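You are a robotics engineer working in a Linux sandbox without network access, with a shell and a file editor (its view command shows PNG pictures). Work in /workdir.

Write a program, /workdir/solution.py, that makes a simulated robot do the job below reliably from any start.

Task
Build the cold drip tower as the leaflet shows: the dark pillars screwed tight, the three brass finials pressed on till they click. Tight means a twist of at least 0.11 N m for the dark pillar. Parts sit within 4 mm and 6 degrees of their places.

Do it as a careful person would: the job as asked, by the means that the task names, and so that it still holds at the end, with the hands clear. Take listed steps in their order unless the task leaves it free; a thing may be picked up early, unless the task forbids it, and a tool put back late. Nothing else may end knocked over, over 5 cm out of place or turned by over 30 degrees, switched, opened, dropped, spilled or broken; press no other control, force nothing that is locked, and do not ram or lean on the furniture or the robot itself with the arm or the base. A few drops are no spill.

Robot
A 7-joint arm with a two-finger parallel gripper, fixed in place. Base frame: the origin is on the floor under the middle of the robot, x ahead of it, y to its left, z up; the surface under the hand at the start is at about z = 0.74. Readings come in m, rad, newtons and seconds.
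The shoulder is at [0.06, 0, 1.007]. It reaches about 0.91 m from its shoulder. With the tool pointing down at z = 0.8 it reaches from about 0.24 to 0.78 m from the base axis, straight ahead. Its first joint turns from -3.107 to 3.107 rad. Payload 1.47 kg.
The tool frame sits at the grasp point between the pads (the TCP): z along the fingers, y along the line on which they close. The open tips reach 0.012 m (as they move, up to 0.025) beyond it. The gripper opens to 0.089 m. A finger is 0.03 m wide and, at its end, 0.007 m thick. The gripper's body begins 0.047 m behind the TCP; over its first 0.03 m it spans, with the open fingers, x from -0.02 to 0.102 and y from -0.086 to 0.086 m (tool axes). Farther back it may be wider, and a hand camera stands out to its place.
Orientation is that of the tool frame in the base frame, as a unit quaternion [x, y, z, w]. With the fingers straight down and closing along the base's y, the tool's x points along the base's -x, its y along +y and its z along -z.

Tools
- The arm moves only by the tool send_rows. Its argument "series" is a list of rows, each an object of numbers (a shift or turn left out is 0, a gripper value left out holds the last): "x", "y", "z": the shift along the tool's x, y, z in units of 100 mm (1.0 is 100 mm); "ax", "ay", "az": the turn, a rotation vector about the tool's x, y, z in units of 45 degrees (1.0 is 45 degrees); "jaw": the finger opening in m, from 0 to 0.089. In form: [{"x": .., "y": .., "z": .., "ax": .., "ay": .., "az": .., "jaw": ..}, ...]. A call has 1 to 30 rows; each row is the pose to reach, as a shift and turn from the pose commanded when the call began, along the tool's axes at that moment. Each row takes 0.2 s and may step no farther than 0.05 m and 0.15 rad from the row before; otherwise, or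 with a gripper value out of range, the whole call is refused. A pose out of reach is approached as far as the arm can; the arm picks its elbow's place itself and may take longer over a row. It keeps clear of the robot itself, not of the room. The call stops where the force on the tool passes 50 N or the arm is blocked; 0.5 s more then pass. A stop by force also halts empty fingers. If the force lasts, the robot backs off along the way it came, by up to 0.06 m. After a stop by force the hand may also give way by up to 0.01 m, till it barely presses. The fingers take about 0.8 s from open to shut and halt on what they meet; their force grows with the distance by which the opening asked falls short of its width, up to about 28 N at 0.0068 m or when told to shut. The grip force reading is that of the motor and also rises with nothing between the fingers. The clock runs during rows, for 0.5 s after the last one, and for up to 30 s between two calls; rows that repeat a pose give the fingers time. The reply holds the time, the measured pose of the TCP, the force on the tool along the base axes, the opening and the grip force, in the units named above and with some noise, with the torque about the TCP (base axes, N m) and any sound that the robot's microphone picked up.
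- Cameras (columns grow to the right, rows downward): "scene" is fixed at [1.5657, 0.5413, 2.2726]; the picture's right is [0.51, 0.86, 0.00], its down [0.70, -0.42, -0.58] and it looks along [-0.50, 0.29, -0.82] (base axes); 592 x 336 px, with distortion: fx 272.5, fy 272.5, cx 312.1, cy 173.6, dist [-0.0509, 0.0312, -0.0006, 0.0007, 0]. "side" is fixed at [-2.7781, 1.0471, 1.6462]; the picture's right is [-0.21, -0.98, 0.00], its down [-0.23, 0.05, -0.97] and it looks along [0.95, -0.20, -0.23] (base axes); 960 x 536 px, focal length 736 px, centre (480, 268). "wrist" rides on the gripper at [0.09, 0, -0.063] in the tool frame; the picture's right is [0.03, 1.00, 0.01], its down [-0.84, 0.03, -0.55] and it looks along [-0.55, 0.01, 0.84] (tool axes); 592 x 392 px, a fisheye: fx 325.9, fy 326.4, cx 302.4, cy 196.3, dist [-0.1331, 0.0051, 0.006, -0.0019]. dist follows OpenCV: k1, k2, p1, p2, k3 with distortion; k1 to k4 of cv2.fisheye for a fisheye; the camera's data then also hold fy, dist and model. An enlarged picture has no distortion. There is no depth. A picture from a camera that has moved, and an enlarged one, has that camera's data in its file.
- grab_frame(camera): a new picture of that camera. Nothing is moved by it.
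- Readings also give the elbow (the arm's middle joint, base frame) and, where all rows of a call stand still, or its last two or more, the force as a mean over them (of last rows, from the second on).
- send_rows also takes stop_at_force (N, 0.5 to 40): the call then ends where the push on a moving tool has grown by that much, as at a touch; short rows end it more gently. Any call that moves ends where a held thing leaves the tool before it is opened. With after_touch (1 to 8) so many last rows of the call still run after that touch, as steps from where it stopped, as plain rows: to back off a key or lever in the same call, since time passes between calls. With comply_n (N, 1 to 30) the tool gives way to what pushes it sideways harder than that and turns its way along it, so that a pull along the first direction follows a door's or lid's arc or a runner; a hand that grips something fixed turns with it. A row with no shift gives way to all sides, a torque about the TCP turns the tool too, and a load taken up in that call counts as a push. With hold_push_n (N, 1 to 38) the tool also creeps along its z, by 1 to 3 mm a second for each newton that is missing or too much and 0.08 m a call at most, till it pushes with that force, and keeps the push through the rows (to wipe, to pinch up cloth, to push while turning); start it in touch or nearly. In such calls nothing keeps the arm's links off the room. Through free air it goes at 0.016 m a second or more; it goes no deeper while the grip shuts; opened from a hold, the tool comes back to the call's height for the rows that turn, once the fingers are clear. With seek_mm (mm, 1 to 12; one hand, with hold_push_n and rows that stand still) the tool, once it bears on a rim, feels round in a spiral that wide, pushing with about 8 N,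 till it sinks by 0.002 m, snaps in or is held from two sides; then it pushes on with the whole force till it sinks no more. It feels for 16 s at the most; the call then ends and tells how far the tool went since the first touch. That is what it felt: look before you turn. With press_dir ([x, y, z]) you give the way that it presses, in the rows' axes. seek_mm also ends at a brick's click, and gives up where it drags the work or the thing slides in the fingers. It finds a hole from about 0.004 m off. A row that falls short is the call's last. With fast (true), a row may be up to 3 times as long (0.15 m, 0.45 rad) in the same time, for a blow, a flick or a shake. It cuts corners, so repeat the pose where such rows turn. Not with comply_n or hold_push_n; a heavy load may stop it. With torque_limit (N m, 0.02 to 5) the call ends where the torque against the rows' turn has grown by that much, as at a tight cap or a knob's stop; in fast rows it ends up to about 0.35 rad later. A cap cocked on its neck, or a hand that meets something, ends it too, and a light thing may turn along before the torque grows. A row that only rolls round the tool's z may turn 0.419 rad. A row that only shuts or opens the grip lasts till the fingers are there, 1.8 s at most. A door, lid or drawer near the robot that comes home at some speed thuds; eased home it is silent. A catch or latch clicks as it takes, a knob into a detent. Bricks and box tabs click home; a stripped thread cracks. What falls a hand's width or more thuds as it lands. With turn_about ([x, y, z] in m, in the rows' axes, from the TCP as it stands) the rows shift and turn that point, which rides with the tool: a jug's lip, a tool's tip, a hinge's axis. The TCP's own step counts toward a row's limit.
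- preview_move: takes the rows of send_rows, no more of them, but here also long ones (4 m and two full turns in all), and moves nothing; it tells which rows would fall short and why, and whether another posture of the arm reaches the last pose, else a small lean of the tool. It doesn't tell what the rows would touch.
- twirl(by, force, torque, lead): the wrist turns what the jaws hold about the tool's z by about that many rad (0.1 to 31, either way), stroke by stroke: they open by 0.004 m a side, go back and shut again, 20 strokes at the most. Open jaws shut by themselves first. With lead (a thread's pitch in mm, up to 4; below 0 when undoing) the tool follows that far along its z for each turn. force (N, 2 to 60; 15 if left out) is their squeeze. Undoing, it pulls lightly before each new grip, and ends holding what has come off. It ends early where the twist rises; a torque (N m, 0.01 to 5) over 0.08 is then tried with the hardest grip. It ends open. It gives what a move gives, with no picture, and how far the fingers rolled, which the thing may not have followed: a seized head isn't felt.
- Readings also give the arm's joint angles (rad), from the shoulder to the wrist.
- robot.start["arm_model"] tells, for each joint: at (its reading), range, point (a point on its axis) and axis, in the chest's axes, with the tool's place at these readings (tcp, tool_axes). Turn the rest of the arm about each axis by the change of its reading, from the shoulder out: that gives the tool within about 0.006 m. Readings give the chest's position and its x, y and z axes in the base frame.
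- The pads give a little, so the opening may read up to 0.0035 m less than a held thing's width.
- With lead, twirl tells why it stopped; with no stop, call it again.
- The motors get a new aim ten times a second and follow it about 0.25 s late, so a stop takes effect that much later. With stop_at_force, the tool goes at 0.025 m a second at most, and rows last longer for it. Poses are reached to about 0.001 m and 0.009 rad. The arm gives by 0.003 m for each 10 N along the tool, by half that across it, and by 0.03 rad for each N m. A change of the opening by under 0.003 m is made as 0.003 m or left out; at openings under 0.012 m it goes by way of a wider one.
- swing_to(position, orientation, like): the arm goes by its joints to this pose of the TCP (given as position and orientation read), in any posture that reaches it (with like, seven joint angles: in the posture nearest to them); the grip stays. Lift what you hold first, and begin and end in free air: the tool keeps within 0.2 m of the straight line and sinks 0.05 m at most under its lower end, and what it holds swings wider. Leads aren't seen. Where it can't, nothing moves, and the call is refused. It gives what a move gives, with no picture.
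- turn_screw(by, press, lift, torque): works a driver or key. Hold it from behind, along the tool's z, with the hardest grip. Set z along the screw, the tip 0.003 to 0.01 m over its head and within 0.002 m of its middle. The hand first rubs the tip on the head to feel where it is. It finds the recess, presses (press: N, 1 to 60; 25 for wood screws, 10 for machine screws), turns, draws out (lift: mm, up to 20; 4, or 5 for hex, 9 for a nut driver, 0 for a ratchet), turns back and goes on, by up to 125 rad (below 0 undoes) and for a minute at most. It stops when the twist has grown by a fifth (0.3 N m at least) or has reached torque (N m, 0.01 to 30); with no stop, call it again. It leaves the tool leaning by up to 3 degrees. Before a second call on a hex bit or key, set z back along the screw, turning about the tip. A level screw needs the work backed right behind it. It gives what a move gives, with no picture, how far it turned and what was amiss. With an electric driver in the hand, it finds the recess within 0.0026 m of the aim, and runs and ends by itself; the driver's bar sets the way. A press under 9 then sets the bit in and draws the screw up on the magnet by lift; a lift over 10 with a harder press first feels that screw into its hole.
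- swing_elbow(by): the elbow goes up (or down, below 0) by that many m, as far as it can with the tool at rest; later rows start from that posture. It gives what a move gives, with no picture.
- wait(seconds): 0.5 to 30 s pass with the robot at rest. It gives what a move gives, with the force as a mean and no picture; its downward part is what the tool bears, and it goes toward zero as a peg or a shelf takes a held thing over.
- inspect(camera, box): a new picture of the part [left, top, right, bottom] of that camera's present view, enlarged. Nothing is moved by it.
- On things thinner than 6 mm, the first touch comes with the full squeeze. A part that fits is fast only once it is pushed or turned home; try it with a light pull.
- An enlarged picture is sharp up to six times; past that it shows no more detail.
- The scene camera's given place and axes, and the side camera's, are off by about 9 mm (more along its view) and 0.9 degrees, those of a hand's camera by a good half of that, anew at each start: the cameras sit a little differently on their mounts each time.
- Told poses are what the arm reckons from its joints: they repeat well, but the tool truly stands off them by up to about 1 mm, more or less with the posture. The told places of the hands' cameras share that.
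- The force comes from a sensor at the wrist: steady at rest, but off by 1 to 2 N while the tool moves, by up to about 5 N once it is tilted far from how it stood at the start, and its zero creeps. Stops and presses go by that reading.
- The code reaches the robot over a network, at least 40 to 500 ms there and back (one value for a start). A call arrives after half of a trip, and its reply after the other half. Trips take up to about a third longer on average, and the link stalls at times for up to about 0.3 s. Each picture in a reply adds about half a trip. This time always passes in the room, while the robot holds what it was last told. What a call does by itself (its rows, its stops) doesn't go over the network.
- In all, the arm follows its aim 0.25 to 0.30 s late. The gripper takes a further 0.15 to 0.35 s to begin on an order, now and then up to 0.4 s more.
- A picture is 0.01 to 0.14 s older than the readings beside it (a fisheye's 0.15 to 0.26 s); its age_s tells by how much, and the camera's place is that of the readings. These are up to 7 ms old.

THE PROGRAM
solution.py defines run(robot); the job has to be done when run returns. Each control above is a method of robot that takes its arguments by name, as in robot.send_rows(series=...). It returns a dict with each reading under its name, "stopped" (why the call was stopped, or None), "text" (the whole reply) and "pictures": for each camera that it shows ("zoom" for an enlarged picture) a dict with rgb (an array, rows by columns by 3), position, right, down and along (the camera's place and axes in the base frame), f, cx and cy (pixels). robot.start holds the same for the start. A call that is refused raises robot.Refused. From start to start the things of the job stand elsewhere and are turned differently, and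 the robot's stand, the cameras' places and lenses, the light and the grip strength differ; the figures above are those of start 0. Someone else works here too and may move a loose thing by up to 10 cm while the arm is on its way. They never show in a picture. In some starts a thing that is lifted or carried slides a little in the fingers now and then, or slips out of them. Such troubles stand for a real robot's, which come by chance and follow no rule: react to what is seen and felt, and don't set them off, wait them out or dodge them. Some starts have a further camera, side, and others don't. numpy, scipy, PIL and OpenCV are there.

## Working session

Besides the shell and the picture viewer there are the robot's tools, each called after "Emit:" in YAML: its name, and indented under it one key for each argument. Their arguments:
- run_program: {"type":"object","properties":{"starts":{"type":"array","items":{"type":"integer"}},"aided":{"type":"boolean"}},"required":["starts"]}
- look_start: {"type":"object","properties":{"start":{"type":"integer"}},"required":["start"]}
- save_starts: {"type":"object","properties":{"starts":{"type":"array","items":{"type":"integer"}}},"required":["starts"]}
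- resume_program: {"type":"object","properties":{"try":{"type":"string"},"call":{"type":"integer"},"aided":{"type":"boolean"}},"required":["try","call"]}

Start 0 reads:
time_s: 0.0
position: [0.3988, 0.1381, 0.9955]
orientation: [0.001, 1.0, -0.001, 0.0]
force: [0.0, 0.0, 0.0]
torque: [0.0, 0.0, 0.0]
grip_width: 0.0888
grip_force: 0.2
joint angles: [1.271, -0.524, -0.745, 2.309, -0.365, 1.255, -2.426]
elbow: [0.0609, -0.1189, 1.28]
chest position: [0.0, -0.0002, 1.0071]
chest axes: [[1.0, 0.0001, 0.0], [-0.0001, 1.0, 0.0], [0.0, 0.0, 1.0]]
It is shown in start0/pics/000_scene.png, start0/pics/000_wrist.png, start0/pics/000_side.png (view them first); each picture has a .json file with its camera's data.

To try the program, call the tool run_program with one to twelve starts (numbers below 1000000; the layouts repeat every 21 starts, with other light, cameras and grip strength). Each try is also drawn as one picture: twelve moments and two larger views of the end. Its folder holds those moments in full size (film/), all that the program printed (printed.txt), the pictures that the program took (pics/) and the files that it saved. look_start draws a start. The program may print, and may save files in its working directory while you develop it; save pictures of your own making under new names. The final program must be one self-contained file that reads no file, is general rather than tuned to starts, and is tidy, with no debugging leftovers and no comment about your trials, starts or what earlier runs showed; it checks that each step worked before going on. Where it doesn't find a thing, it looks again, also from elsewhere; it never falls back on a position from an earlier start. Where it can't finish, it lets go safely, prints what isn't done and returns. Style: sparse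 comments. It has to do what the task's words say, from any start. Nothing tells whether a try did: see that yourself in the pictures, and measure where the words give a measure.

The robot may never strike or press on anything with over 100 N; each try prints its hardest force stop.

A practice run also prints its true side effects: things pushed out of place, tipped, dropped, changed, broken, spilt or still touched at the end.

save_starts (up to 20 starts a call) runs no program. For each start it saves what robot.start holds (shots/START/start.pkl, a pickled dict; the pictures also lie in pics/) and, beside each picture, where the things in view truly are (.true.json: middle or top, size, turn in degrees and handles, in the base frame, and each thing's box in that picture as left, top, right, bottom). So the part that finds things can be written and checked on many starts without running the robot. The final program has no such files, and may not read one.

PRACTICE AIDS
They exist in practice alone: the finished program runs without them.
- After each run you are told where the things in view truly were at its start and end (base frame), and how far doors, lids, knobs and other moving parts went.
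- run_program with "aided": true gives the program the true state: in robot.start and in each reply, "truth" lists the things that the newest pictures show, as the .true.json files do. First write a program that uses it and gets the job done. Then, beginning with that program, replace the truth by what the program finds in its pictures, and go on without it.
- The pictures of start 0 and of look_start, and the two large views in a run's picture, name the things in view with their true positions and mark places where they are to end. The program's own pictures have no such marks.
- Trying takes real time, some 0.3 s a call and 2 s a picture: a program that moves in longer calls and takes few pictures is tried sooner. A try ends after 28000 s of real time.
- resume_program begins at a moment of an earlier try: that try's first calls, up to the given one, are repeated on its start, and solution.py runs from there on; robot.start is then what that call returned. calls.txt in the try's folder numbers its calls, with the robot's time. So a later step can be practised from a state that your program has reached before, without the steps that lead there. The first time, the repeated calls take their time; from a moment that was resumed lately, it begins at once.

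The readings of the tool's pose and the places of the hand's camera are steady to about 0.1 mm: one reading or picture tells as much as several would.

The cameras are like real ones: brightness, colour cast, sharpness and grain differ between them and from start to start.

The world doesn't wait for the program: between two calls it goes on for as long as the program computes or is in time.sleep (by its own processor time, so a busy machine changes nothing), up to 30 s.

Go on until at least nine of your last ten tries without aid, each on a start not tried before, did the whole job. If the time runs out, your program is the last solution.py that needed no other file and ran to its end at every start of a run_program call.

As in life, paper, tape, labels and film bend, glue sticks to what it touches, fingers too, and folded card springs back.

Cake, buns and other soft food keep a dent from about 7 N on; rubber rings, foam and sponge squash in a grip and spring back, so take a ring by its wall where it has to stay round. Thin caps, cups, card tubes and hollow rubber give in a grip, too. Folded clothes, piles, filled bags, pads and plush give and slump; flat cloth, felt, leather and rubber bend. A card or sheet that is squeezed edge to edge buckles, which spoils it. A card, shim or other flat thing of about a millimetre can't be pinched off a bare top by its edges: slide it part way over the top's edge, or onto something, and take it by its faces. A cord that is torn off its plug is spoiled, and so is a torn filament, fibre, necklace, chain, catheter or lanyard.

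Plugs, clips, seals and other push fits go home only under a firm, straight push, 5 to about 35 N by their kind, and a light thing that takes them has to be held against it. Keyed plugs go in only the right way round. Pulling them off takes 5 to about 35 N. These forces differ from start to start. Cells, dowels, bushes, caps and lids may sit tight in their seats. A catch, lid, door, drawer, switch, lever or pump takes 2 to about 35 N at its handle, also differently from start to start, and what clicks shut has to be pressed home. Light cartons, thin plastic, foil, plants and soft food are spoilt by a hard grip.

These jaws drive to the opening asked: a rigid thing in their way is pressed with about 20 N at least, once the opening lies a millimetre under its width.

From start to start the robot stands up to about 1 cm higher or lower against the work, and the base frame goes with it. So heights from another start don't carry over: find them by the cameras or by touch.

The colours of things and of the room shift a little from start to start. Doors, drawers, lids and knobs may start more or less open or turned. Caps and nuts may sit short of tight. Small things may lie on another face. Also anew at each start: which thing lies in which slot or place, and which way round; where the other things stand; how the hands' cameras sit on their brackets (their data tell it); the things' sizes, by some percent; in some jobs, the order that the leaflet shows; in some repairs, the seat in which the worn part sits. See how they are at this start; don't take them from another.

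```bash
cd /workdir && ls -laR . | head -50 && cat start0/pics/*.json; nproc; free -g; python3 -c "import cv2, scipy, numpy; print(cv2.__version__, scipy.__version__, numpy.__version__)"
```

```text
.:
total 16
drwxr-xr-x  4 agent agent 4096 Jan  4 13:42 .
drwxr-xr-x 22 root  root  4096 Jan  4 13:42 ..
drwxr-xr-x  2 agent agent 4096 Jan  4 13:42 pics
drwxr-xr-x  3 agent agent 4096 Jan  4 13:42 start0

./pics:
total 8
drwxr-xr-x 2 agent agent 4096 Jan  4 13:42 .
drwxr-xr-x 4 agent agent 4096 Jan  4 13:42 ..

./start0:
total 12
drwxr-xr-x 3 agent agent 4096 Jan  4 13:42 .
drwxr-xr-x 4 agent agent 4096 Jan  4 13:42 ..
drwxr-xr-x 2 agent agent 4096 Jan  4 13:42 pics

./start0/pics:
total 1568
drwxr-xr-x 2 agent agent   4096 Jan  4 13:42 .
drwxr-xr-x 3 agent agent   4096 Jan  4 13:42 ..
-rw-r--r-- 1 agent agent    275 Jan  1  1970 000_scene.json
-rw-r--r-- 1 agent agent 352469 Jan  1  1970 000_scene.png
-rw-r--r-- 1 agent agent    200 Jan  1  1970 000_side.json
-rw-r--r-- 1 agent agent 898387 Jan  1  1970 000_side.png
-rw-r--r-- 1 agent agent    272 Jan  1  1970 000_wrist.json
-rw-r--r-- 1 agent agent 324042 Jan  1  1970 000_wrist.png
{"position": [1.5657, 0.5413, 2.2726], "right": [0.5108, 0.8597, 0.0], "down": [0.702, -0.4171, -0.5772], "along": [-0.4962, 0.2948, -0.8166], "f": 272.5, "cx": 312.1, "cy": 173.6, "fy": 272.5, "dist": [-0.0509, 0.0312, -0.0006, 0.0007, 0], "model": "radial", "age_s": 0.047}{"position": [-2.7781, 1.0471, 1.6462], "right": [-0.2078, -0.9782, 0.0], "down": [-0.2278, 0.0484, -0.9725], "along": [0.9513, -0.2021, -0.2329], "f": 736.3, "cx": 480.0, "cy": 268.0, "age_s": 0.018}{"position": [0.3079, 0.139, 1.0573], "right": [-0.0286, 0.9995, -0.0147], "down": [0.8372, 0.032, 0.546], "along": [0.5462, 0.0034, -0.8376], "f": 325.9, "cx": 302.4, "cy": 196.3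, "fy": 326.4, "dist": [-0.1331, 0.0051, 0.006, -0.0019], "model": "fisheye", "age_s": 0.176}2
               total        used        free      shared  buff/cache   available
Mem:               3           0           3           0           0           3
Swap:              0           0           0
4.12.0 1.16.1 2.3.5
```

View /workdir/start0/pics/000_scene.png

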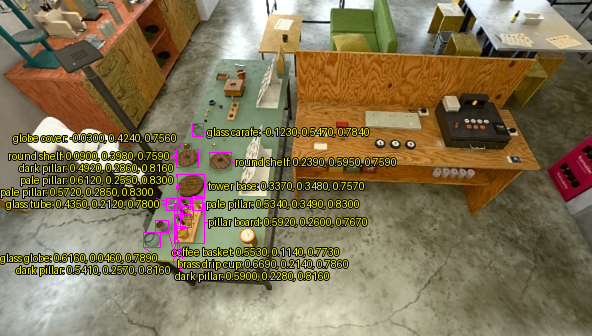

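View /workdir/start0/pics/000_wrist.png

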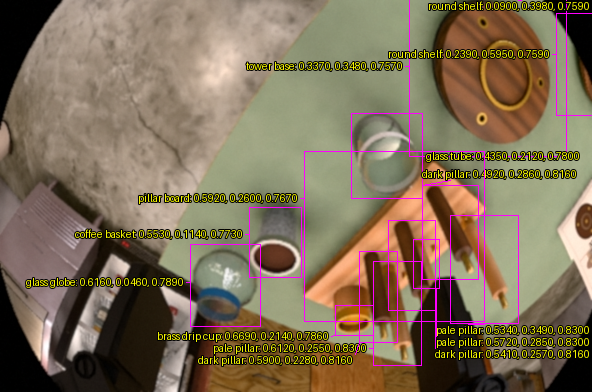

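View /workdir/start0/pics/000_side.png

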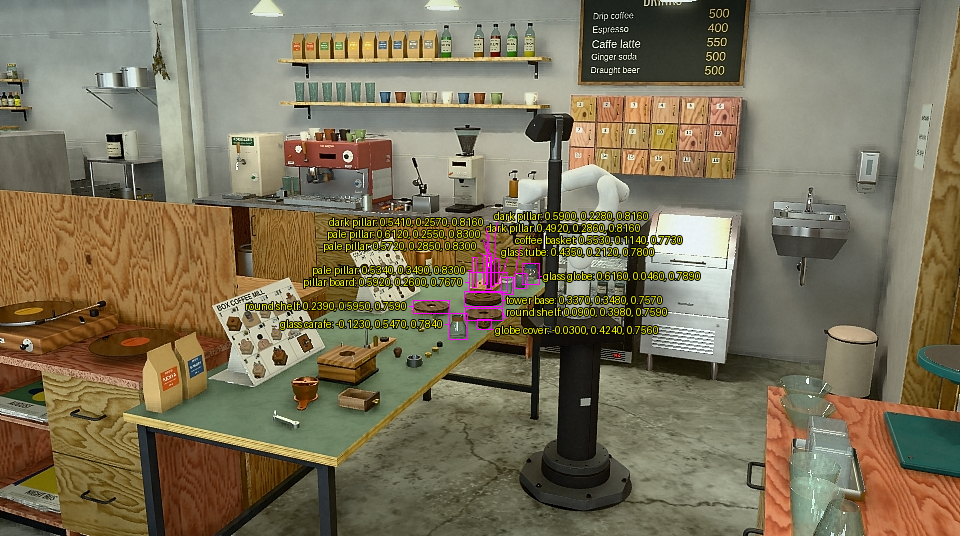

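Emit:
save_starts:
  starts: [0,1,2,3,4,5,6,7,8,9,10,11,12,13,14,15,16,17,18,19]

```text
shots/0: start.pkl, pics/000_scene.true.json, pics/000_wrist.true.json, pics/000_side.true.json
shots/1: start.pkl, pics/000_scene.true.json, pics/000_wrist.true.json, pics/000_side.true.json
shots/2: start.pkl, pics/000_scene.true.json, pics/000_wrist.true.json, pics/000_side.true.json
shots/3: start.pkl, pics/000_scene.true.json, pics/000_wrist.true.json, pics/000_side.true.json
shots/4: start.pkl, pics/000_scene.true.json, pics/000_wrist.true.json, pics/000_side.true.json
shots/5: start.pkl, pics/000_scene.true.json, pics/000_wrist.true.json, pics/000_side.true.json
shots/6: start.pkl, pics/000_scene.true.json, pics/000_wrist.true.json, pics/000_side.true.json
shots/7: start.pkl, pics/000_scene.true.json, pics/000_wrist.true.json, pics/000_side.true.json
shots/8: start.pkl, pics/000_scene.true.json, pics/000_wrist.true.json, pics/000_side.true.json
shots/9: start.pkl, pics/000_scene.true.json, pics/000_wrist.true.json, pics/000_side.true.json
shots/10: start.pkl, pics/000_scene.true.json, pics/000_wrist.true.json, pics/000_side.true.json
shots/11: start.pkl, pics/000_scene.true.json, pics/000_wrist.true.json, pics/000_side.true.json
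shots/12: start.pkl, pics/000_scene.true.json, pics/000_wrist.true.json, pics/000_side.true.json
shots/13: start.pkl, pics/000_scene.true.json, pics/000_wrist.true.json, pics/000_side.true.json
shots/14: start.pkl, pics/000_scene.true.json, pics/000_wrist.true.json, pics/000_side.true.json
shots/15: start.pkl, pics/000_scene.true.json, pics/000_wrist.true.json, pics/000_side.true.json
shots/16: start.pkl, pics/000_scene.true.json, pics/000_wrist.true.json, pics/000_side.true.json
shots/17: start.pkl, pics/000_scene.true.json, pics/000_wrist.true.json, pics/000_side.true.json
shots/18: start.pkl, pics/000_scene.true.json, pics/000_wrist.true.json, pics/000_side.true.json
shots/19: start.pkl, pics/000_scene.true.json, pics/000_wrist.true.json, pics/000_side.true.json
```

```bash
cd /workdir && ls -R shots/0; cat shots/0/pics/000_scene.true.json; echo; cat shots/0/pics/000_wrist.true.json; echo; python3 -c "
import pickle
d=pickle.load(open('shots/0/start.pkl','rb'))
for k,v in d.items():
    if k=='pictures':
        for c,p in v.items():
            print(c,{a:(b if a!='rgb' else b.shape) for a,b in p.items()})
    else: print(k,v)
"
```

```text
shots/0:
pics
start.pkl

shots/0/pics:
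000_scene.json
000_scene.png
000_scene.true.json
000_side.json
000_side.png
000_side.true.json
000_wrist.json
000_wrist.png
000_wrist.true.json
{"time_s": 0.0, "things": [{"name": "tower base", "centre": [0.337, 0.348, 0.757], "size": [0.17, 0.17, 0.033], "yaw": -113.0, "tilt": 0, "foot_top_z": [0.74, 0.773], "box": [177, 174, 204, 198]}, {"name": "glass carafe", "centre": [-0.123, 0.547, 0.784], "size": [0.068, 0.068, 0.087], "yaw": 74.0, "tilt": 0, "foot_top_z": [0.74, 0.827], "box": [192, 123, 203, 136]}, {"name": "round shelf", "centre": [0.09, 0.398, 0.759], "size": [0.155, 0.155, 0.009], "yaw": -10.0, "tilt": 0, "foot_top_z": [0.754, 0.764], "box": [176, 149, 198, 167]}, {"name": "round shelf", "centre": [0.239, 0.595, 0.759], "size": [0.155, 0.155, 0.009], "yaw": 16.0, "tilt": 0, "foot_top_z": [0.754, 0.764], "box": [209, 152, 231, 169]}, {"name": "glass tube", "centre": [0.435, 0.212, 0.78], "size": [0.053, 0.053, 0.08], "yaw": 79.0, "tilt": 0, "foot_top_z": [0.74, 0.82], "box": [166, 198, 179, 210]}, {"name": "coffee basket", "centre": [0.553, 0.114, 0.773], "size": [0.053, 0.053, 0.066], "yaw": -125.0, "tilt": 0, "foot_top_z": [0.74, 0.806], "box": [155, 220, 168, 232]}, {"name": "pale pillar", "centre": [0.534, 0.349, 0.83], "size": [0.02, 0.02, 0.143], "yaw": -130.0, "tilt": 0, "foot_top_z": [0.759, 0.902], "box": [192, 196, 202, 210]}, {"name": "pale pillar", "centre": [0.572, 0.285, 0.83], "size": [0.02, 0.02, 0.143], "yaw": 84.0, "tilt": 0, "foot_top_z": [0.759, 0.902], "box": [182, 206, 193, 219]}, {"name": "pale pillar", "centre": [0.612, 0.255, 0.83], "size": [0.02, 0.02, 0.143], "yaw": 25.0, "tilt": 0, "foot_top_z": [0.759, 0.902], "box": [180, 214, 191, 227]}, {"name": "brass drip cup", "centre": [0.669, 0.214, 0.786], "size": [0.047, 0.047, 0.047], "yaw":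 -3.0, "tilt": 0, "foot_top_z": [0.763, 0.81], "box": [177, 228, 187, 237]}, {"name": "glass globe", "centre": [0.616, 0.046, 0.789], "size": [0.084, 0.08, 0.097], "yaw": 121.0, "tilt": 0, "foot_top_z": [0.74, 0.837], "box": [143, 232, 160, 247]}, {"name": "globe cover", "centre": [-0.03, 0.424, 0.756], "size": [0.055, 0.055, 0.031], "yaw": 100.0, "tilt": 0, "foot_top_z": [0.74, 0.771], "box": [183, 143, 191, 149]}, {"name": "dark pillar", "centre": [0.492, 0.286, 0.816], "size": [0.02, 0.02, 0.133], "yaw": -107.0, "tilt": 0, "foot_top_z": [0.75, 0.883], "box": [180, 197, 190, 209]}, {"name": "dark pillar", "centre": [0.541, 0.257, 0.816], "size": [0.02, 0.02, 0.133], "yaw": 3.0, "tilt": 0, "foot_top_z": [0.75, 0.883], "box": [177, 206, 187, 217]}, {"name": "dark pillar", "centre": [0.59, 0.228, 0.816], "size": [0.02, 0.02, 0.133], "yaw": -109.0, "tilt": 0, "foot_top_z": [0.75, 0.883], "box": [175, 214, 185, 226]}, {"name": "pillar board", "centre": [0.592, 0.26, 0.767], "size": [0.255, 0.113, 0.055], "yaw": -31.0, "tilt": 0, "foot_top_z": [0.74, 0.795], "box": [174, 203, 204, 243]}]}
{"time_s": 0.0, "things": [{"name": "tower base", "centre": [0.337, 0.348, 0.757], "size": [0.17, 0.17, 0.033], "yaw": -113.0, "tilt": 0, "foot_top_z": [0.74, 0.773], "box": [409, -26, 566, 156]}, {"name": "glass carafe", "centre": [-0.123, 0.547, 0.784], "size": [0.068, 0.068, 0.087], "yaw": 74.0, "tilt": 0, "foot_top_z": [0.74, 0.827]}, {"name": "round shelf", "centre": [0.09, 0.398, 0.759], "size": [0.155, 0.155, 0.009], "yaw": -10.0, "tilt": 0, "foot_top_z": [0.754, 0.764], "box": [482, -74, 560, -6]}, {"name": "round shelf", "centre": [0.239, 0.595, 0.759], "size": [0.155, 0.155, 0.009], "yaw": 16.0, "tilt": 0, "foot_top_z": [0.754, 0.764], "box": [556, 13, 606, 115]}, {"name": "glass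 tube", "centre": [0.435, 0.212, 0.78], "size": [0.053, 0.053, 0.08], "yaw": 79.0, "tilt": 0, "foot_top_z": [0.74, 0.82], "box": [351, 113, 422, 198]}, {"name": "coffee basket", "centre": [0.553, 0.114, 0.773], "size": [0.053, 0.053, 0.066], "yaw": -125.0, "tilt": 0, "foot_top_z": [0.74, 0.806], "box": [249, 207, 301, 277]}, {"name": "pale pillar", "centre": [0.534, 0.349, 0.83], "size": [0.02, 0.02, 0.143], "yaw": -130.0, "tilt": 0, "foot_top_z": [0.759, 0.902], "box": [450, 215, 518, 323]}, {"name": "pale pillar", "centre": [0.572, 0.285, 0.83], "size": [0.02, 0.02, 0.143], "yaw": 84.0, "tilt": 0, "foot_top_z": [0.759, 0.902], "box": [413, 239, 439, 288]}, {"name": "pale pillar", "centre": [0.612, 0.255, 0.83], "size": [0.02, 0.02, 0.143], "yaw": 25.0, "tilt": 0, "foot_top_z": [0.759, 0.902], "box": [373, 261, 421, 365]}, {"name": "brass drip cup", "centre": [0.669, 0.214, 0.786], "size": [0.047, 0.047, 0.047], "yaw": -3.0, "tilt": 0, "foot_top_z": [0.763, 0.81], "box": [335, 305, 373, 335]}, {"name": "glass globe", "centre": [0.616, 0.046, 0.789], "size": [0.084, 0.08, 0.097], "yaw": 121.0, "tilt": 0, "foot_top_z": [0.74, 0.837], "box": [190, 244, 260, 326]}, {"name": "globe cover", "centre": [-0.03, 0.424, 0.756], "size": [0.055, 0.055, 0.031], "yaw": 100.0, "tilt": 0, "foot_top_z": [0.74, 0.771]}, {"name": "dark pillar", "centre": [0.492, 0.286, 0.816], "size": [0.02, 0.02, 0.133], "yaw": -107.0, "tilt": 0, "foot_top_z": [0.75, 0.883], "box": [422, 185, 478, 279]}, {"name": "dark pillar", "centre": [0.541, 0.257, 0.816], "size": [0.02, 0.02, 0.133], "yaw": 3.0, "tilt": 0, "foot_top_z": [0.75, 0.883], "box": [388, 220, 435, 310]}, {"name": "dark pillar", "centre": [0.59, 0.228, 0.816], "size": [0.02, 0.02, 0.133], "yaw": -109.0, "tilt": 0, "foot_top_z": [0.75, 0.883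], "box": [359, 251, 397, 342]}, {"name": "pillar board", "centre": [0.592, 0.26, 0.767], "size": [0.255, 0.113, 0.055], "yaw": -31.0, "tilt": 0, "foot_top_z": [0.74, 0.795], "box": [304, 151, 484, 321]}]}
stopped None
text time_s: 0.0
position: [0.3988, 0.1381, 0.9955]
orientation: [0.001, 1.0, -0.001, 0.0]
force: [0.0, 0.0, 0.0]
torque: [0.0, 0.0, 0.0]
grip_width: 0.0888
grip_force: 0.2
joint angles: [1.271, -0.524, -0.745, 2.309, -0.365, 1.255, -2.426]
elbow: [0.0609, -0.1189, 1.28]
chest position: [0.0, -0.0002, 1.0071]
chest axes: [[1.0, 0.0001, 0.0], [-0.0001, 1.0, 0.0], [0.0, 0.0, 1.0]]
time_s 0.0
position [0.3988, 0.1381, 0.9955]
orientation [0.001, 1.0, -0.001, 0.0]
force [0.0, 0.0, 0.0]
torque [0.0, 0.0, 0.0]
grip_width 0.0888
grip_force 0.2
joint angles [1.271, -0.524, -0.745, 2.309, -0.365, 1.255, -2.426]
elbow [0.0609, -0.1189, 1.28]
chest position [0.0, -0.0002, 1.0071]
chest axes [[1.0, 0.0001, 0.0], [-0.0001, 1.0, 0.0], [0.0, 0.0, 1.0]]
scene {'position': array([1.5657, 0.5413, 2.2726]), 'right': array([0.5108, 0.8597, 0.    ]), 'down': array([ 0.702 , -0.4171, -0.5772]), 'along': array([-0.4962,  0.2948, -0.8166]), 'f': 272.5, 'cx': 312.1, 'cy': 173.6, 'fy': 272.5, 'dist': array([-0.0509,  0.0312, -0.0006,  0.0007,  0.    ]), 'model': 'radial', 'age_s': 0.047, 'rgb': (336, 592, 3)}
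wrist {'position': array([0.3079, 0.139 , 1.0573]), 'right': array([-0.0286,  0.9995, -0.0147]), 'down': array([0.8372, 0.032 , 0.546 ]), 'along': array([ 0.5462,  0.0034, -0.8376]), 'f': 325.9, 'cx': 302.4, 'cy': 196.3, 'fy': 326.4, 'dist': array([-0.1331,  0.0051,  0.006 , -0.0019]), 'model': 'fisheye', 'age_s': 0.176, 'rgb': (392, 592, 3)}
side {'position': array([-2.7781,  1.0471,  1.6462]), 'right': array([-0.2078, -0.9782,  0.    ]), 'down': array([-0.2278,  0.0484, -0.9725]), 'along': array([ 0.9513, -0.2021, -0.2329]), 'f': 736.3, 'cx': 480.0, 'cy': 268.0, 'age_s': 0.018, 'rgb': (536, 960, 3)}
arm_model {'at': [1.2699, -0.5236, -0.74508, 2.30959, -0.3653, 1.25542, -2.42618], 'range': [[-3.05433, 3.05433], [-2.02458, 2.05949], [-3.05433, 3.05433], [-0.05236, 3.15905], [-3.05433, 3.05433], [-1.65806, 3.10669], [-3.05433, 3.05433]], 'point': [[0.06, 0.0, 0.0], [0.06, 0.0, 0.0], [0.0166, -0.1399, 0.2538], [0.0605, -0.1185, 0.273], [0.3416, 0.0885, 0.2352], [0.3416, 0.0885, 0.2352], [0.3989, 0.1382, 0.1381]], 'axis': [[0.0, 0.0, 1.0], [-0.9551, 0.2963, 0.0], [-0.1481, -0.4775, 0.8661], [-0.528, 0.7787, 0.339], [0.718, 0.6224, -0.3115], [-0.6552, 0.7555, -0.0005], [-0.0007, -0.0012, -1.0]], 'slides': [False, False, False, False, False, False, False], 'tcp': [0.3988, 0.138, -0.0117], 'tool_axes': [[-1.0, 0.0011, 0.0007], [0.0011, 1.0, -0.0012], [-0.0007, -0.0012, -1.0]]}
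```

Emit:
save_starts:
  starts: [20,21,22,23,24,25,26,27,28,29,30,31,32,33,34,35,36,37,38,39]

```text
shots/20: start.pkl, pics/000_scene.true.json, pics/000_wrist.true.json, pics/000_side.true.json
shots/21: start.pkl, pics/000_scene.true.json, pics/000_wrist.true.json, pics/000_side.true.json
shots/22: start.pkl, pics/000_scene.true.json, pics/000_wrist.true.json, pics/000_side.true.json
shots/23: start.pkl, pics/000_scene.true.json, pics/000_wrist.true.json, pics/000_side.true.json
shots/24: start.pkl, pics/000_scene.true.json, pics/000_wrist.true.json, pics/000_side.true.json
shots/25: start.pkl, pics/000_scene.true.json, pics/000_wrist.true.json, pics/000_side.true.json
shots/26: start.pkl, pics/000_scene.true.json, pics/000_wrist.true.json, pics/000_side.true.json
shots/27: start.pkl, pics/000_scene.true.json, pics/000_wrist.true.json, pics/000_side.true.json
shots/28: start.pkl, pics/000_scene.true.json, pics/000_wrist.true.json, pics/000_side.true.json
shots/29: start.pkl, pics/000_scene.true.json, pics/000_wrist.true.json, pics/000_side.true.json
shots/30: start.pkl, pics/000_scene.true.json, pics/000_wrist.true.json, pics/000_side.true.json
shots/31: start.pkl, pics/000_scene.true.json, pics/000_wrist.true.json, pics/000_side.true.json
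shots/32: start.pkl, pics/000_scene.true.json, pics/000_wrist.true.json, pics/000_side.true.json
shots/33: start.pkl, pics/000_scene.true.json, pics/000_wrist.true.json, pics/000_side.true.json
shots/34: start.pkl, pics/000_scene.true.json, pics/000_wrist.true.json, pics/000_side.true.json
shots/35: start.pkl, pics/000_scene.true.json, pics/000_wrist.true.json, pics/000_side.true.json
shots/36: start.pkl, pics/000_scene.true.json, pics/000_wrist.true.json, pics/000_side.true.json
shots/37: start.pkl, pics/000_scene.true.json, pics/000_wrist.true.json, pics/000_side.true.json
shots/38: start.pkl, pics/000_scene.true.json, pics/000_wrist.true.json, pics/000_side.true.json
shots/39: start.pkl, pics/000_scene.true.json, pics/000_wrist.true.json, pics/000_side.true.json
```

```bash
cd /workdir && python3 -c "
import json,pickle,glob
for s in range(24):
    T={}
    for c in ['scene','wrist','side']:
        try: d=json.load(open(f'shots/{s}/pics/000_{c}.true.json'))
        except Exception as e: continue
        for t in d['things']:
            T[(t['name'],tuple(t['centre']))]=t
    d=pickle.load(open(f'shots/{s}/start.pkl','rb'))
    print('==',s,d['position'],d['orientation'],{c:[round(x,2) for x in p['position']] for c,p in d['pictures'].items()} .keys())
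    for k in sorted(T):
        t=T[k]; print('  ',t['name'],t['centre'],t['size'],t['yaw'],t['tilt'],t['foot_top_z'],{a:b for a,b in t.items() if a not in ('name','centre','size','yaw','tilt','foot_top_z','box')} or '')
" > all_truth.txt; head -100 all_truth.txt
```

```text
== 0 [0.3988, 0.1381, 0.9955] [0.001, 1.0, -0.001, 0.0] dict_keys(['scene', 'wrist', 'side'])
   brass drip cup [0.669, 0.214, 0.786] [0.047, 0.047, 0.047] -3.0 0 [0.763, 0.81] 
   coffee basket [0.553, 0.114, 0.773] [0.053, 0.053, 0.066] -125.0 0 [0.74, 0.806] 
   dark pillar [0.492, 0.286, 0.816] [0.02, 0.02, 0.133] -107.0 0 [0.75, 0.883] 
   dark pillar [0.541, 0.257, 0.816] [0.02, 0.02, 0.133] 3.0 0 [0.75, 0.883] 
   dark pillar [0.59, 0.228, 0.816] [0.02, 0.02, 0.133] -109.0 0 [0.75, 0.883] 
   glass carafe [-0.123, 0.547, 0.784] [0.068, 0.068, 0.087] 74.0 0 [0.74, 0.827] 
   glass globe [0.616, 0.046, 0.789] [0.084, 0.08, 0.097] 121.0 0 [0.74, 0.837] 
   glass tube [0.435, 0.212, 0.78] [0.053, 0.053, 0.08] 79.0 0 [0.74, 0.82] 
   globe cover [-0.03, 0.424, 0.756] [0.055, 0.055, 0.031] 100.0 0 [0.74, 0.771] 
   pale pillar [0.534, 0.349, 0.83] [0.02, 0.02, 0.143] -130.0 0 [0.759, 0.902] 
   pale pillar [0.572, 0.285, 0.83] [0.02, 0.02, 0.143] 84.0 0 [0.759, 0.902] 
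   pale pillar [0.612, 0.255, 0.83] [0.02, 0.02, 0.143] 25.0 0 [0.759, 0.902] 
   pillar board [0.592, 0.26, 0.767] [0.255, 0.113, 0.055] -31.0 0 [0.74, 0.795] 
   round shelf [0.09, 0.398, 0.759] [0.155, 0.155, 0.009] -10.0 0 [0.754, 0.764] 
   round shelf [0.239, 0.595, 0.759] [0.155, 0.155, 0.009] 16.0 0 [0.754, 0.764] 
   tower base [0.337, 0.348, 0.757] [0.17, 0.17, 0.033] -113.0 0 [0.74, 0.773] 
== 1 [0.5003, 0.0306, 1.0126] [0.0, 1.0, -0.001, 0.002] dict_keys(['scene', 'wrist', 'side'])
   brass drip cup [0.801, -0.016, 0.787] [0.047, 0.047, 0.047] 4.0 0 [0.763, 0.81] 
   coffee basket [0.373, 0.145, 0.773] [0.053, 0.053, 0.066] 145.0 0 [0.741, 0.806] 
   dark pillar [0.622, 0.049, 0.816] [0.02, 0.02, 0.133] -76.0 0 [0.75, 0.883] 
   dark pillar [0.672, 0.022, 0.816] [0.02, 0.02, 0.133] -66.0 0 [0.75, 0.883] 
   dark pillar [0.721, -0.004, 0.816] [0.02, 0.02, 0.133] 14.0 0 [0.75, 0.883] 
   glass carafe [0.133, 0.48, 0.784] [0.068, 0.068, 0.086] -32.0 0 [0.741, 0.827] 
   glass globe [0.472, 0.009, 0.789] [0.084, 0.08, 0.097] -123.0 0 [0.741, 0.837] 
   glass tube [0.647, -0.223, 0.781] [0.053, 0.053, 0.08] 143.0 0 [0.741, 0.82] 
   globe cover [0.202, 0.631, 0.756] [0.055, 0.055, 0.031] -104.0 0 [0.741, 0.772] 
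   pale pillar [0.633, 0.113, 0.83] [0.02, 0.02, 0.142] -120.0 0 [0.759, 0.901] 
   pale pillar [0.694, 0.063, 0.83] [0.02, 0.02, 0.142] -136.0 0 [0.759, 0.901] 
   pale pillar [0.734, 0.047, 0.83] [0.02, 0.02, 0.142] -155.0 0 [0.759, 0.901] 
   pillar board [0.722, 0.027, 0.768] [0.254, 0.113, 0.055] -29.0 0 [0.741, 0.795] 
   round shelf [0.243, 0.317, 0.76] [0.154, 0.154, 0.009] 31.0 0 [0.755, 0.765] 
   round shelf [0.418, 0.419, 0.76] [0.154, 0.154, 0.009] -3.0 0 [0.755, 0.765] 
   tower base [0.53, 0.183, 0.757] [0.169, 0.169, 0.033] -60.0 0 [0.741, 0.773] 
== 2 [0.3891, -0.0482, 1.0733] [-0.001, 1.0, 0.001, 0.0] dict_keys(['scene', 'wrist', 'side'])
   brass drip cup [0.67, -0.323, 0.794] [0.051, 0.051, 0.051] -50.0 0 [0.769, 0.82] 
   brass finial [0.51, 0.487, 0.754] [0.019, 0.019, 0.024] -35.0 86 [0.743, 0.764] 
   coffee basket [0.507, -0.213, 0.78] [0.057, 0.057, 0.071] -122.0 0 [0.744, 0.816] 
   dark pillar [0.594, -0.131, 0.826] [0.021, 0.021, 0.144] 24.0 0 [0.754, 0.898] 
   dark pillar [0.607, -0.191, 0.826] [0.021, 0.021, 0.144] -35.0 0 [0.754, 0.898] 
   dark pillar [0.621, -0.25, 0.826] [0.021, 0.021, 0.144] 94.0 0 [0.754, 0.898] 
   glass carafe [0.455, -0.345, 0.791] [0.073, 0.073, 0.094] -8.0 0 [0.744, 0.838] 
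   glass globe [0.283, 0.466, 0.797] [0.091, 0.086, 0.105] -90.0 0 [0.744, 0.849] 
   glass tube [0.461, -0.149, 0.787] [0.057, 0.057, 0.087] -90.0 0 [0.744, 0.831] 
   globe cover [0.402, 0.563, 0.761] [0.059, 0.059, 0.034] 73.0 0 [0.744, 0.778] 
   pale pillar [0.642, -0.176, 0.842] [0.021, 0.021, 0.154] 5.0 0 [0.764, 0.919] 
   pale pillar [0.667, -0.132, 0.842] [0.021, 0.021, 0.154] 77.0 0 [0.764, 0.919] 
   pale pillar [0.684, -0.216, 0.842] [0.021, 0.021, 0.154] 149.0 0 [0.764, 0.919] 
   round shelf [0.354, 0.228, 0.762] [0.167, 0.167, 0.01] 101.0 0 [0.757, 0.767] 
   round shelf [0.564, 0.258, 0.759] [0.167, 0.167, 0.01] -55.0 7 [0.742, 0.777] 
   tower base [0.448, 0.057, 0.762] [0.184, 0.184, 0.036] -82.0 0 [0.744, 0.78] 
== 3 [0.4552, 0.0831, 1.0415] [0.0, 1.0, 0.0, 0.0] dict_keys(['scene', 'wrist', 'side'])
   brass drip cup [0.82, -0.137, 0.802] [0.054, 0.054, 0.054] -23.0 0 [0.775, 0.829] 
   brass finial [0.179, 0.394, 0.759] [0.02, 0.02, 0.026] -60.0 86 [0.748, 0.77] 
   coffee basket [0.485, 0.112, 0.787] [0.06, 0.06, 0.076] 30.0 0 [0.749, 0.825] 
   dark pillar [0.658, 0.01, 0.836] [0.023, 0.023, 0.152] -87.0 0 [0.76, 0.912] 
   dark pillar [0.699, -0.04, 0.836] [0.023, 0.023, 0.152] -19.0 0 [0.76, 0.912] 
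   dark pillar [0.74, -0.09, 0.836] [0.023, 0.023, 0.152] -122.0 0 [0.76, 0.912] 
   glass carafe [0.488, -0.093, 0.799] [0.078, 0.078, 0.099] -4.0 0 [0.749, 0.848] 
   glass globe [0.093, 0.408, 0.805] [0.096, 0.091, 0.111] 148.0 0 [0.749, 0.86] 
   glass tube [0.357, 0.091, 0.795] [0.06, 0.06, 0.092] -173.0 0 [0.749, 0.841] 
   globe cover [0.249, 0.524, 0.767] [0.063, 0.063, 0.036] 25.0 0 [0.749, 0.785] 
   pale pillar [0.723, 0.031, 0.852] [0.023, 0.023, 0.163] -143.0 0 [0.771, 0.934] 
   pale pillar [0.74, -0.003, 0.852] [0.023, 0.023, 0.163] 57.0 0 [0.771, 0.934] 
   pale pillar [0.807, -0.063, 0.852] [0.023, 0.023, 0.163] -152.0 0 [0.771, 0.934] 
   round shelf [0.304, 0.271, 0.77] [0.177, 0.177, 0.011] -87.0 0 [0.764, 0.775] 
   round shelf [0.476, 0.362, 0.77] [0.177, 0.177, 0.011] -7.0 0 [0.764, 0.775] 
   tower base [0.601, 0.195, 0.768] [0.194, 0.194, 0.038] -63.0 0 [0.749, 0.787] 
== 4 [0.3987, -0.2355, 1.0448] [0.0, 1.0, 0.0, 0.0] dict_keys(['scene', 'wrist', 'side'])
   brass drip cup [0.442, -0.657, 0.787] [0.052, 0.052, 0.052] -124.0 0 [0.761, 0.814] 
   brass finial [0.478, 0.252, 0.746] [0.02, 0.02, 0.025] -119.0 86 [0.735, 0.757] 
   coffee basket [0.343, -0.546, 0.773] [0.058, 0.058, 0.073] 101.0 0 [0.736, 0.809] 
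   dark pillar [0.417, -0.571, 0.82] [0.022, 0.022, 0.147] -171.0 0 [0.747, 0.894] 
   dark pillar [0.421, -0.509, 0.82] [0.022, 0.022, 0.147] -55.0 0 [0.747, 0.894] 
   dark pillar [0.426, -0.446, 0.82] [0.022, 0.022, 0.147] -173.0 0 [0.747, 0.894] 
   glass carafe [0.391, 0.196, 0.784] [0.075, 0.075, 0.096] -43.0 0 [0.736, 0.832] 
   glass globe [0.311, -0.208, 0.79] [0.093, 0.088, 0.107] -88.0 0 [0.736, 0.844] 
   glass tube [0.293, -0.418, 0.781] [0.058, 0.058, 0.089] 32.0 0 [0.736, 0.825] 
   globe cover [0.563, 0.291, 0.754] [0.06, 0.06, 0.034] 32.0 0 [0.736, 0.771] 
   pale pillar [0.465, -0.585, 0.836] [0.022, 0.022, 0.157] -137.0 0 [0.757, 0.915] 
   pale pillar [0.468, -0.498, 0.836] [0.022, 0.022, 0.157] -112.0 0 [0.757, 0.915] 
   pale pillar [0.478, -0.435, 0.836] [0.022, 0.022, 0.157] 74.0 0 [0.757, 0.915] 
   round shelf [0.398, 0.047, 0.755] [0.171, 0.171, 0.01] 85.0 0 [0.75, 0.76] 
   round shelf [0.583, 0.018, 0.755] [0.171, 0.171, 0.01] -46.0 0 [0.75, 0.76] 
   tower base [0.506, -0.263, 0.755] [0.188, 0.188, 0.036] 7.0 0 [0.736, 0.773] 
== 5 [0.3596, 0.353, 0.9861] [-0.003, 1.0, 0.0, -0.001] dict_keys(['scene', 'wrist', 'side'])
   brass drip cup [0.695, 0.077, 0.785] [0.048, 0.048, 0.048] 117.0 0 [0.761, 0.808] 
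   brass finial [-0.007, 0.525, 0.746] [0.018, 0.018, 0.023] 154.0 86 [0.737, 0.756] 
   coffee basket [0.358, 0.225, 0.771] [0.054, 0.054, 0.067] 121.0 0 [0.738, 0.805] 
   dark pillar [0.507, 0.125, 0.815] [0.02, 0.02, 0.135] 53.0 0 [0.747, 0.882] 
   dark pillar [0.56, 0.103, 0.815] [0.02, 0.02, 0.135] -51.0 0 [0.747, 0.882] 
   dark pillar [0.613, 0.08, 0.815] [0.02, 0.02, 0.135] -96.0 0 [0.747, 0.882] 
   glass carafe [0.081, 0.667, 0.782] [0.069, 0.069, 0.088] 51.0 0 [0.738, 0.826] 
   glass globe [0.64, 0.453, 0.787] [0.085, 0.081, 0.099] 54.0 0 [0.738, 0.836] 
   glass tube [0.49, 0.009, 0.778] [0.054, 0.054, 0.081] 147.0 0 [0.738, 0.819] 
   globe cover [-0.03, 0.697, 0.753] [0.056, 0.056, 0.032] -144.0 0 [0.738, 0.769] 
   pale pillar [0.543, 0.19, 0.829] [0.02, 0.02, 0.145] -169.0 0 [0.757, 0.901] 
   pale pillar [0.573, 0.169, 0.829] [0.02, 0.02, 0.145] -137.0 0 [0.757, 0.901] 
   pale pillar [0.653, 0.112, 0.829] [0.02, 0.02, 0.145] 64.0 0 [0.757, 0.901] 
   round shelf [0.169, 0.45, 0.757] [0.157, 0.157, 0.01] -130.0 0 [0.753, 0.762] 
```

Emit:
look_start:
  start: 1

```text
time_s: 0.0
position: [0.5003, 0.0306, 1.0126]
orientation: [0.0, 1.0, -0.001, 0.002]
force: [0.0, 0.0, 0.0]
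torque: [0.0, 0.0, 0.0]
grip_width: 0.0889
grip_force: 0.1
joint angles: [1.581, -0.581, -1.237, 2.012, -0.562, 1.374, -2.616]
elbow: [0.1109, -0.146, 1.261]
chest position: [-0.0, 0.0001, 1.0071]
chest axes: [[1.0, 0.0002, 0.0], [-0.0002, 1.0, 0.0], [0.0, 0.0, 1.0]]
pictures: runs/003_start1/pics/000_scene.png, runs/003_start1/pics/000_wrist.png, runs/003_start1/pics/000_side.png
```

View /workdir/runs/003_start1/pics/000_wrist.png

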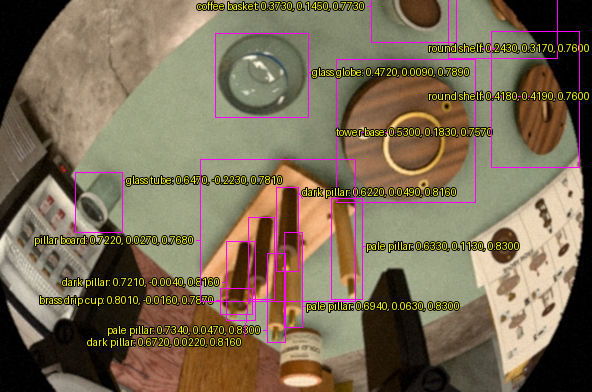

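View /workdir/runs/003_start1/pics/000_scene.png

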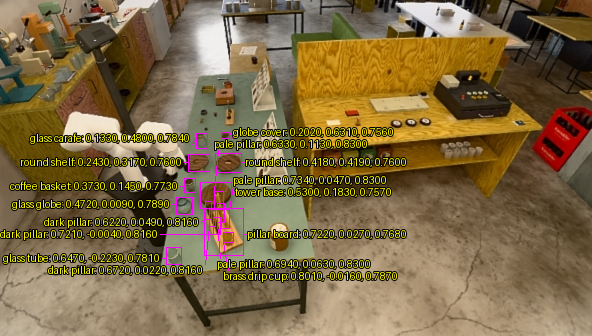

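View /workdir/runs/003_start1/pics/000_side.png

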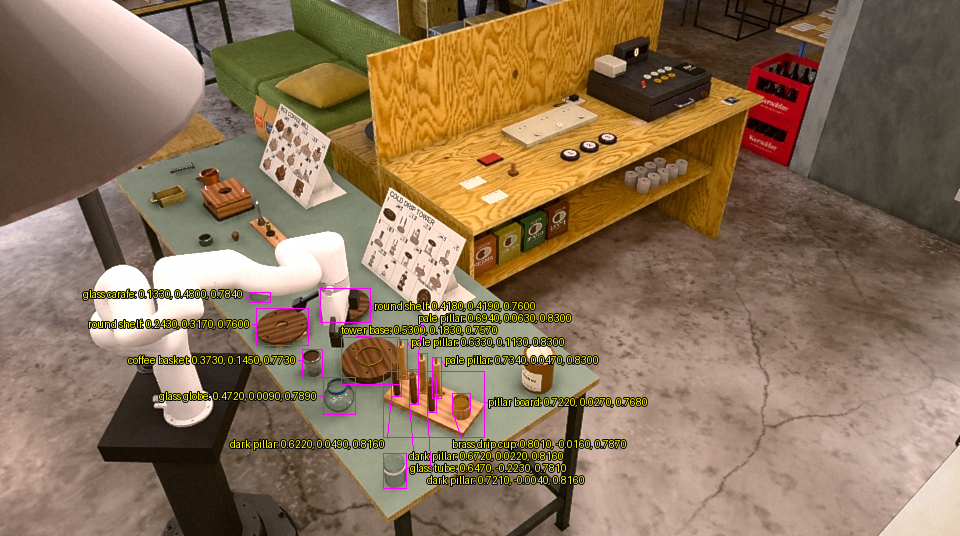

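```bash
cd /workdir && python3 -c "
import json,pickle,glob
import numpy as np
for s in range(40):
    T={}
    for c in ['scene','wrist','side']:
        try: d=json.load(open(f'shots/{s}/pics/000_{c}.true.json'))
        except Exception as e: continue
        for t in d['things']:
            T[(t['name'],tuple(t['centre']))]=t
    d=pickle.load(open(f'shots/{s}/start.pkl','rb'))
    b=[t for t in T.values() if t['name']=='tower base']
    print(s,len(T),b[0]['centre'] if b else None,b[0]['size'] if b else None,b[0]['foot_top_z'] if b else None,{c:np.round(p['position'],2).tolist() for c,p in d['pictures'].items() if c!='wrist'}, [(t['name'],t['tilt']) for t in T.values() if t['tilt']>0])
"
```

```text
0 16 [0.337, 0.348, 0.757] [0.17, 0.17, 0.033] [0.74, 0.773] {'scene': [1.57, 0.54, 2.27], 'side': [-2.78, 1.05, 1.65]} []
1 16 [0.53, 0.183, 0.757] [0.169, 0.169, 0.033] [0.741, 0.773] {'scene': [1.5, -0.53, 2.02], 'side': [0.87, -1.33, 2.27]} []
2 16 [0.448, 0.057, 0.762] [0.184, 0.184, 0.036] [0.744, 0.78] {'scene': [0.81, -0.76, 2.12], 'side': [-0.12, -1.41, 1.82]} [('round shelf', 7), ('brass finial', 86)]
3 16 [0.601, 0.195, 0.768] [0.194, 0.194, 0.038] [0.749, 0.787] {'scene': [1.61, -0.19, 2.3], 'side': [0.73, -1.22, 1.36]} [('brass finial', 86)]
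4 16 [0.506, -0.263, 0.755] [0.188, 0.188, 0.036] [0.736, 0.773] {'scene': [0.76, -1.22, 2.24], 'side': [0.08, 1.47, 2.25]} [('brass finial', 86)]
5 16 [0.441, 0.398, 0.754] [0.172, 0.172, 0.034] [0.738, 0.771] {'scene': [0.76, 2.42, 2.13], 'side': [-1.9, 1.58, 2.03]} [('brass finial', 86)]
6 16 [0.361, 0.442, 0.762] [0.167, 0.167, 0.032] [0.746, 0.778] {'scene': [1.71, 0.66, 2.24], 'side': [-2.06, 1.08, 2.08]} [('round shelf', 11), ('brass finial', 86)]
7 16 [0.548, -0.189, 0.753] [0.172, 0.172, 0.034] [0.736, 0.77] {'scene': [1.5, -1.38, 2.08], 'side': [-0.3, -1.28, 1.37]} [('brass finial', 86)]
8 16 [0.468, 0.266, 0.763] [0.185, 0.185, 0.036] [0.745, 0.781] {'scene': [0.98, -0.17, 2.33], 'side': [-2.09, 2.37, 1.8]} [('brass finial', 86)]
9 16 [0.564, -0.13, 0.749] [0.167, 0.167, 0.033] [0.733, 0.765] {'scene': [1.02, -1.5, 2.01], 'side': [-0.17, 1.66, 1.31]} [('round shelf', 6), ('brass finial', 86)]
10 16 [0.486, 0.025, 0.768] [0.19, 0.19, 0.037] [0.749, 0.786] {'scene': [0.22, -0.49, 1.33], 'side': [1.18, -0.77, 2.28]} [('brass finial', 86)]
11 16 [0.566, -0.137, 0.754] [0.192, 0.192, 0.037] [0.736, 0.773] {'scene': [0.78, -0.97, 2.29], 'side': [-0.02, 1.85, 1.84]} [('round shelf', 8), ('brass finial', 86)]
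12 16 [0.496, -0.098, 0.759] [0.191, 0.191, 0.037] [0.741, 0.778] {'scene': [0.22, -0.49, 1.32], 'side': [1.39, -1.02, 2.11]} [('brass finial', 86)]
13 16 [0.573, -0.08, 0.766] [0.194, 0.194, 0.038] [0.747, 0.785] {'scene': [1.11, -1.74, 2.06], 'side': [0.13, -1.55, 1.65]} [('round shelf', 8), ('round shelf', 8), ('brass finial', 86)]
14 16 [0.506, -0.12, 0.756] [0.189, 0.189, 0.037] [0.737, 0.774] {'scene': [1.15, -1.29, 2.28], 'side': [0.16, 1.7, 1.42]} [('brass finial', 86)]
15 16 [0.423, 0.02, 0.763] [0.194, 0.194, 0.038] [0.744, 0.782] {'scene': [0.4, 0.64, 1.32], 'side': [0.58, 1.32, 2.23]} [('brass finial', 86)]
16 16 [0.362, -0.252, 0.759] [0.173, 0.173, 0.034] [0.742, 0.776] {'scene': [0.21, -1.36, 1.77], 'side': [0.02, 2.38, 1.75]} [('brass finial', 86)]
17 16 [0.504, -0.163, 0.767] [0.182, 0.182, 0.035] [0.749, 0.785] {'scene': [0.25, -1.0, 1.96], 'side': [-0.3, -1.23, 1.59]} [('brass finial', 86)]
18 16 [0.496, -0.208, 0.753] [0.167, 0.167, 0.033] [0.737, 0.769] {'scene': [1.07, -1.87, 2.09], 'side': [-0.21, 2.98, 1.6]} [('round shelf', 9), ('brass finial', 86)]
19 16 [0.499, -0.069, 0.756] [0.189, 0.189, 0.037] [0.738, 0.775] {'scene': [0.02, 1.17, 1.8], 'side': [-0.5, 1.57, 2.16]} [('brass finial', 86)]
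20 16 [0.441, 0.316, 0.748] [0.172, 0.172, 0.033] [0.731, 0.765] {'scene': [0.39, -0.49, 1.31], 'side': [1.85, 0.21, 2.21]} [('brass finial', 86)]
21 16 [0.337, 0.348, 0.757] [0.17, 0.17, 0.033] [0.74, 0.773] {'scene': [1.95, 0.8, 2.08], 'side': [-2.11, 0.91, 1.8]} [('brass finial', 86)]
22 16 [0.53, 0.183, 0.757] [0.169, 0.169, 0.033] [0.741, 0.773] {'scene': [0.4, 0.64, 1.47], 'side': [1.91, -0.12, 2.22]} [('brass finial', 86)]
23 16 [0.448, 0.057, 0.762] [0.184, 0.184, 0.036] [0.744, 0.78] {'scene': [0.53, -0.56, 2.12], 'side': [-0.28, 2.1, 1.33]} [('round shelf', 7), ('brass finial', 86)]
24 16 [0.601, 0.195, 0.768] [0.194, 0.194, 0.038] [0.749, 0.787] {'scene': [0.18, 1.22, 2.33], 'side': [0.72, -1.18, 1.53]} [('brass finial', 86)]
25 16 [0.506, -0.264, 0.755] [0.188, 0.188, 0.036] [0.736, 0.773] {'scene': [1.74, 0.93, 2.19], 'side': [0.31, 1.56, 1.29]} [('brass finial', 86)]
26 16 [0.441, 0.398, 0.754] [0.172, 0.172, 0.034] [0.738, 0.771] {'scene': [0.22, 0.5, 1.47], 'side': [0.18, 2.08, 2.24]} [('brass finial', 86)]
27 16 [0.361, 0.442, 0.762] [0.167, 0.167, 0.032] [0.746, 0.778] {'scene': [0.99, -0.92, 2.23], 'side': [-1.41, 0.89, 2.23]} [('round shelf', 11), ('brass finial', 86)]
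28 16 [0.548, -0.189, 0.753] [0.172, 0.172, 0.034] [0.736, 0.77] {'scene': [1.26, -1.21, 2.24], 'side': [-0.55, -1.52, 1.63]} [('brass finial', 86)]
29 16 [0.468, 0.266, 0.763] [0.185, 0.185, 0.036] [0.745, 0.781] {'scene': [0.4, -0.49, 1.48], 'side': [0.99, -0.52, 1.99]} [('brass finial', 86)]
30 16 [0.564, -0.13, 0.749] [0.167, 0.167, 0.033] [0.733, 0.765] {'scene': [0.52, 0.93, 2.3], 'side': [0.0, -1.33, 1.23]} [('round shelf', 6), ('brass finial', 86)]
31 16 [0.486, 0.025, 0.768] [0.19, 0.19, 0.037] [0.749, 0.786] {'scene': [0.82, -1.02, 1.91], 'side': [0.18, -1.34, 1.47]} [('brass finial', 86)]
32 16 [0.566, -0.137, 0.754] [0.192, 0.192, 0.037] [0.736, 0.773] {'scene': [0.36, -0.85, 2.11], 'side': [-0.15, -1.46, 1.29]} [('round shelf', 8), ('brass finial', 86)]
33 16 [0.496, -0.098, 0.759] [0.191, 0.191, 0.037] [0.741, 0.778] {'scene': [0.39, -0.64, 1.48], 'side': [1.6, -0.83, 2.25]} [('brass finial', 86)]
34 16 [0.573, -0.08, 0.766] [0.194, 0.194, 0.038] [0.747, 0.785] {'scene': [0.8, -1.09, 2.2], 'side': [0.07, -1.52, 1.63]} [('round shelf', 8), ('round shelf', 8), ('brass finial', 86)]
35 16 [0.506, -0.12, 0.756] [0.189, 0.189, 0.037] [0.737, 0.774] {'scene': [0.99, -1.55, 1.96], 'side': [0.16, 1.73, 1.29]} [('brass finial', 86)]
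36 16 [0.423, 0.02, 0.763] [0.194, 0.194, 0.038] [0.744, 0.782] {'scene': [1.7, -1.07, 1.96], 'side': [0.16, -1.4, 1.44]} [('brass finial', 86)]
37 16 [0.362, -0.252, 0.759] [0.173, 0.173, 0.034] [0.742, 0.776] {'scene': [1.1, -1.73, 1.85], 'side': [-1.1, -1.78, 1.96]} [('brass finial', 86)]
38 16 [0.504, -0.163, 0.767] [0.182, 0.182, 0.035] [0.749, 0.785] {'scene': [1.31, -1.31, 2.23], 'side': [0.17, 2.34, 2.04]} [('brass finial', 86)]
39 16 [0.496, -0.208, 0.753] [0.167, 0.167, 0.033] [0.737, 0.769] {'scene': [0.23, -0.65, 1.31], 'side': [0.52, -1.25, 1.99]} [('round shelf', 9), ('brass finial', 86)]
```

```bash
cd /workdir && ls; cat > solution.py <<'EOF'
import numpy as np, pickle, json
from scipy.spatial.transform import Rotation as Rot
from PIL import Image

def down(yaw, pitch=0.0):
    R = Rot.from_euler('z', yaw) * Rot.from_euler('y', -pitch) * Rot.from_quat([0,1,0,0])
    return R

def run(robot):
    print(robot.start.keys())
    print(robot.start.get('truth'))
    print([m for m in dir(robot)])
    k=[0]
    def snap(name, r, cam='wrist'):
        p=r['pictures'][cam]
        Image.fromarray(p['rgb']).save(name+'.png')
        print(name,{a:(b if a!='rgb' else b.shape) for a,b in p.items()})
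    yaw=np.radians(45)
    r=robot.swing_to(position=[0.53,0.18,1.0], orientation=list(down(yaw,np.radians(25)).as_quat()))
    print(r['text'])
    r=robot.grab_frame(camera='wrist'); snap('a',r)
    print(r['text']); print(r.get('truth'))
    r=robot.inspect(camera='wrist', box=[150,50,450,300]); snap('b',r,'zoom')
    print(r['text'])
    r=robot.inspect(camera='side', box=[355,180,475,310]); snap('c',r,'zoom')
    r=robot.inspect(camera='side', box=[220,270,400,400]); snap('d',r,'zoom')
    r=robot.send_rows(series=[{'z':-0.1}])
    print(r['text'], r['pictures'].keys())
EOF
```

```text
all_truth.txt
pics
runs
shots
start0
```

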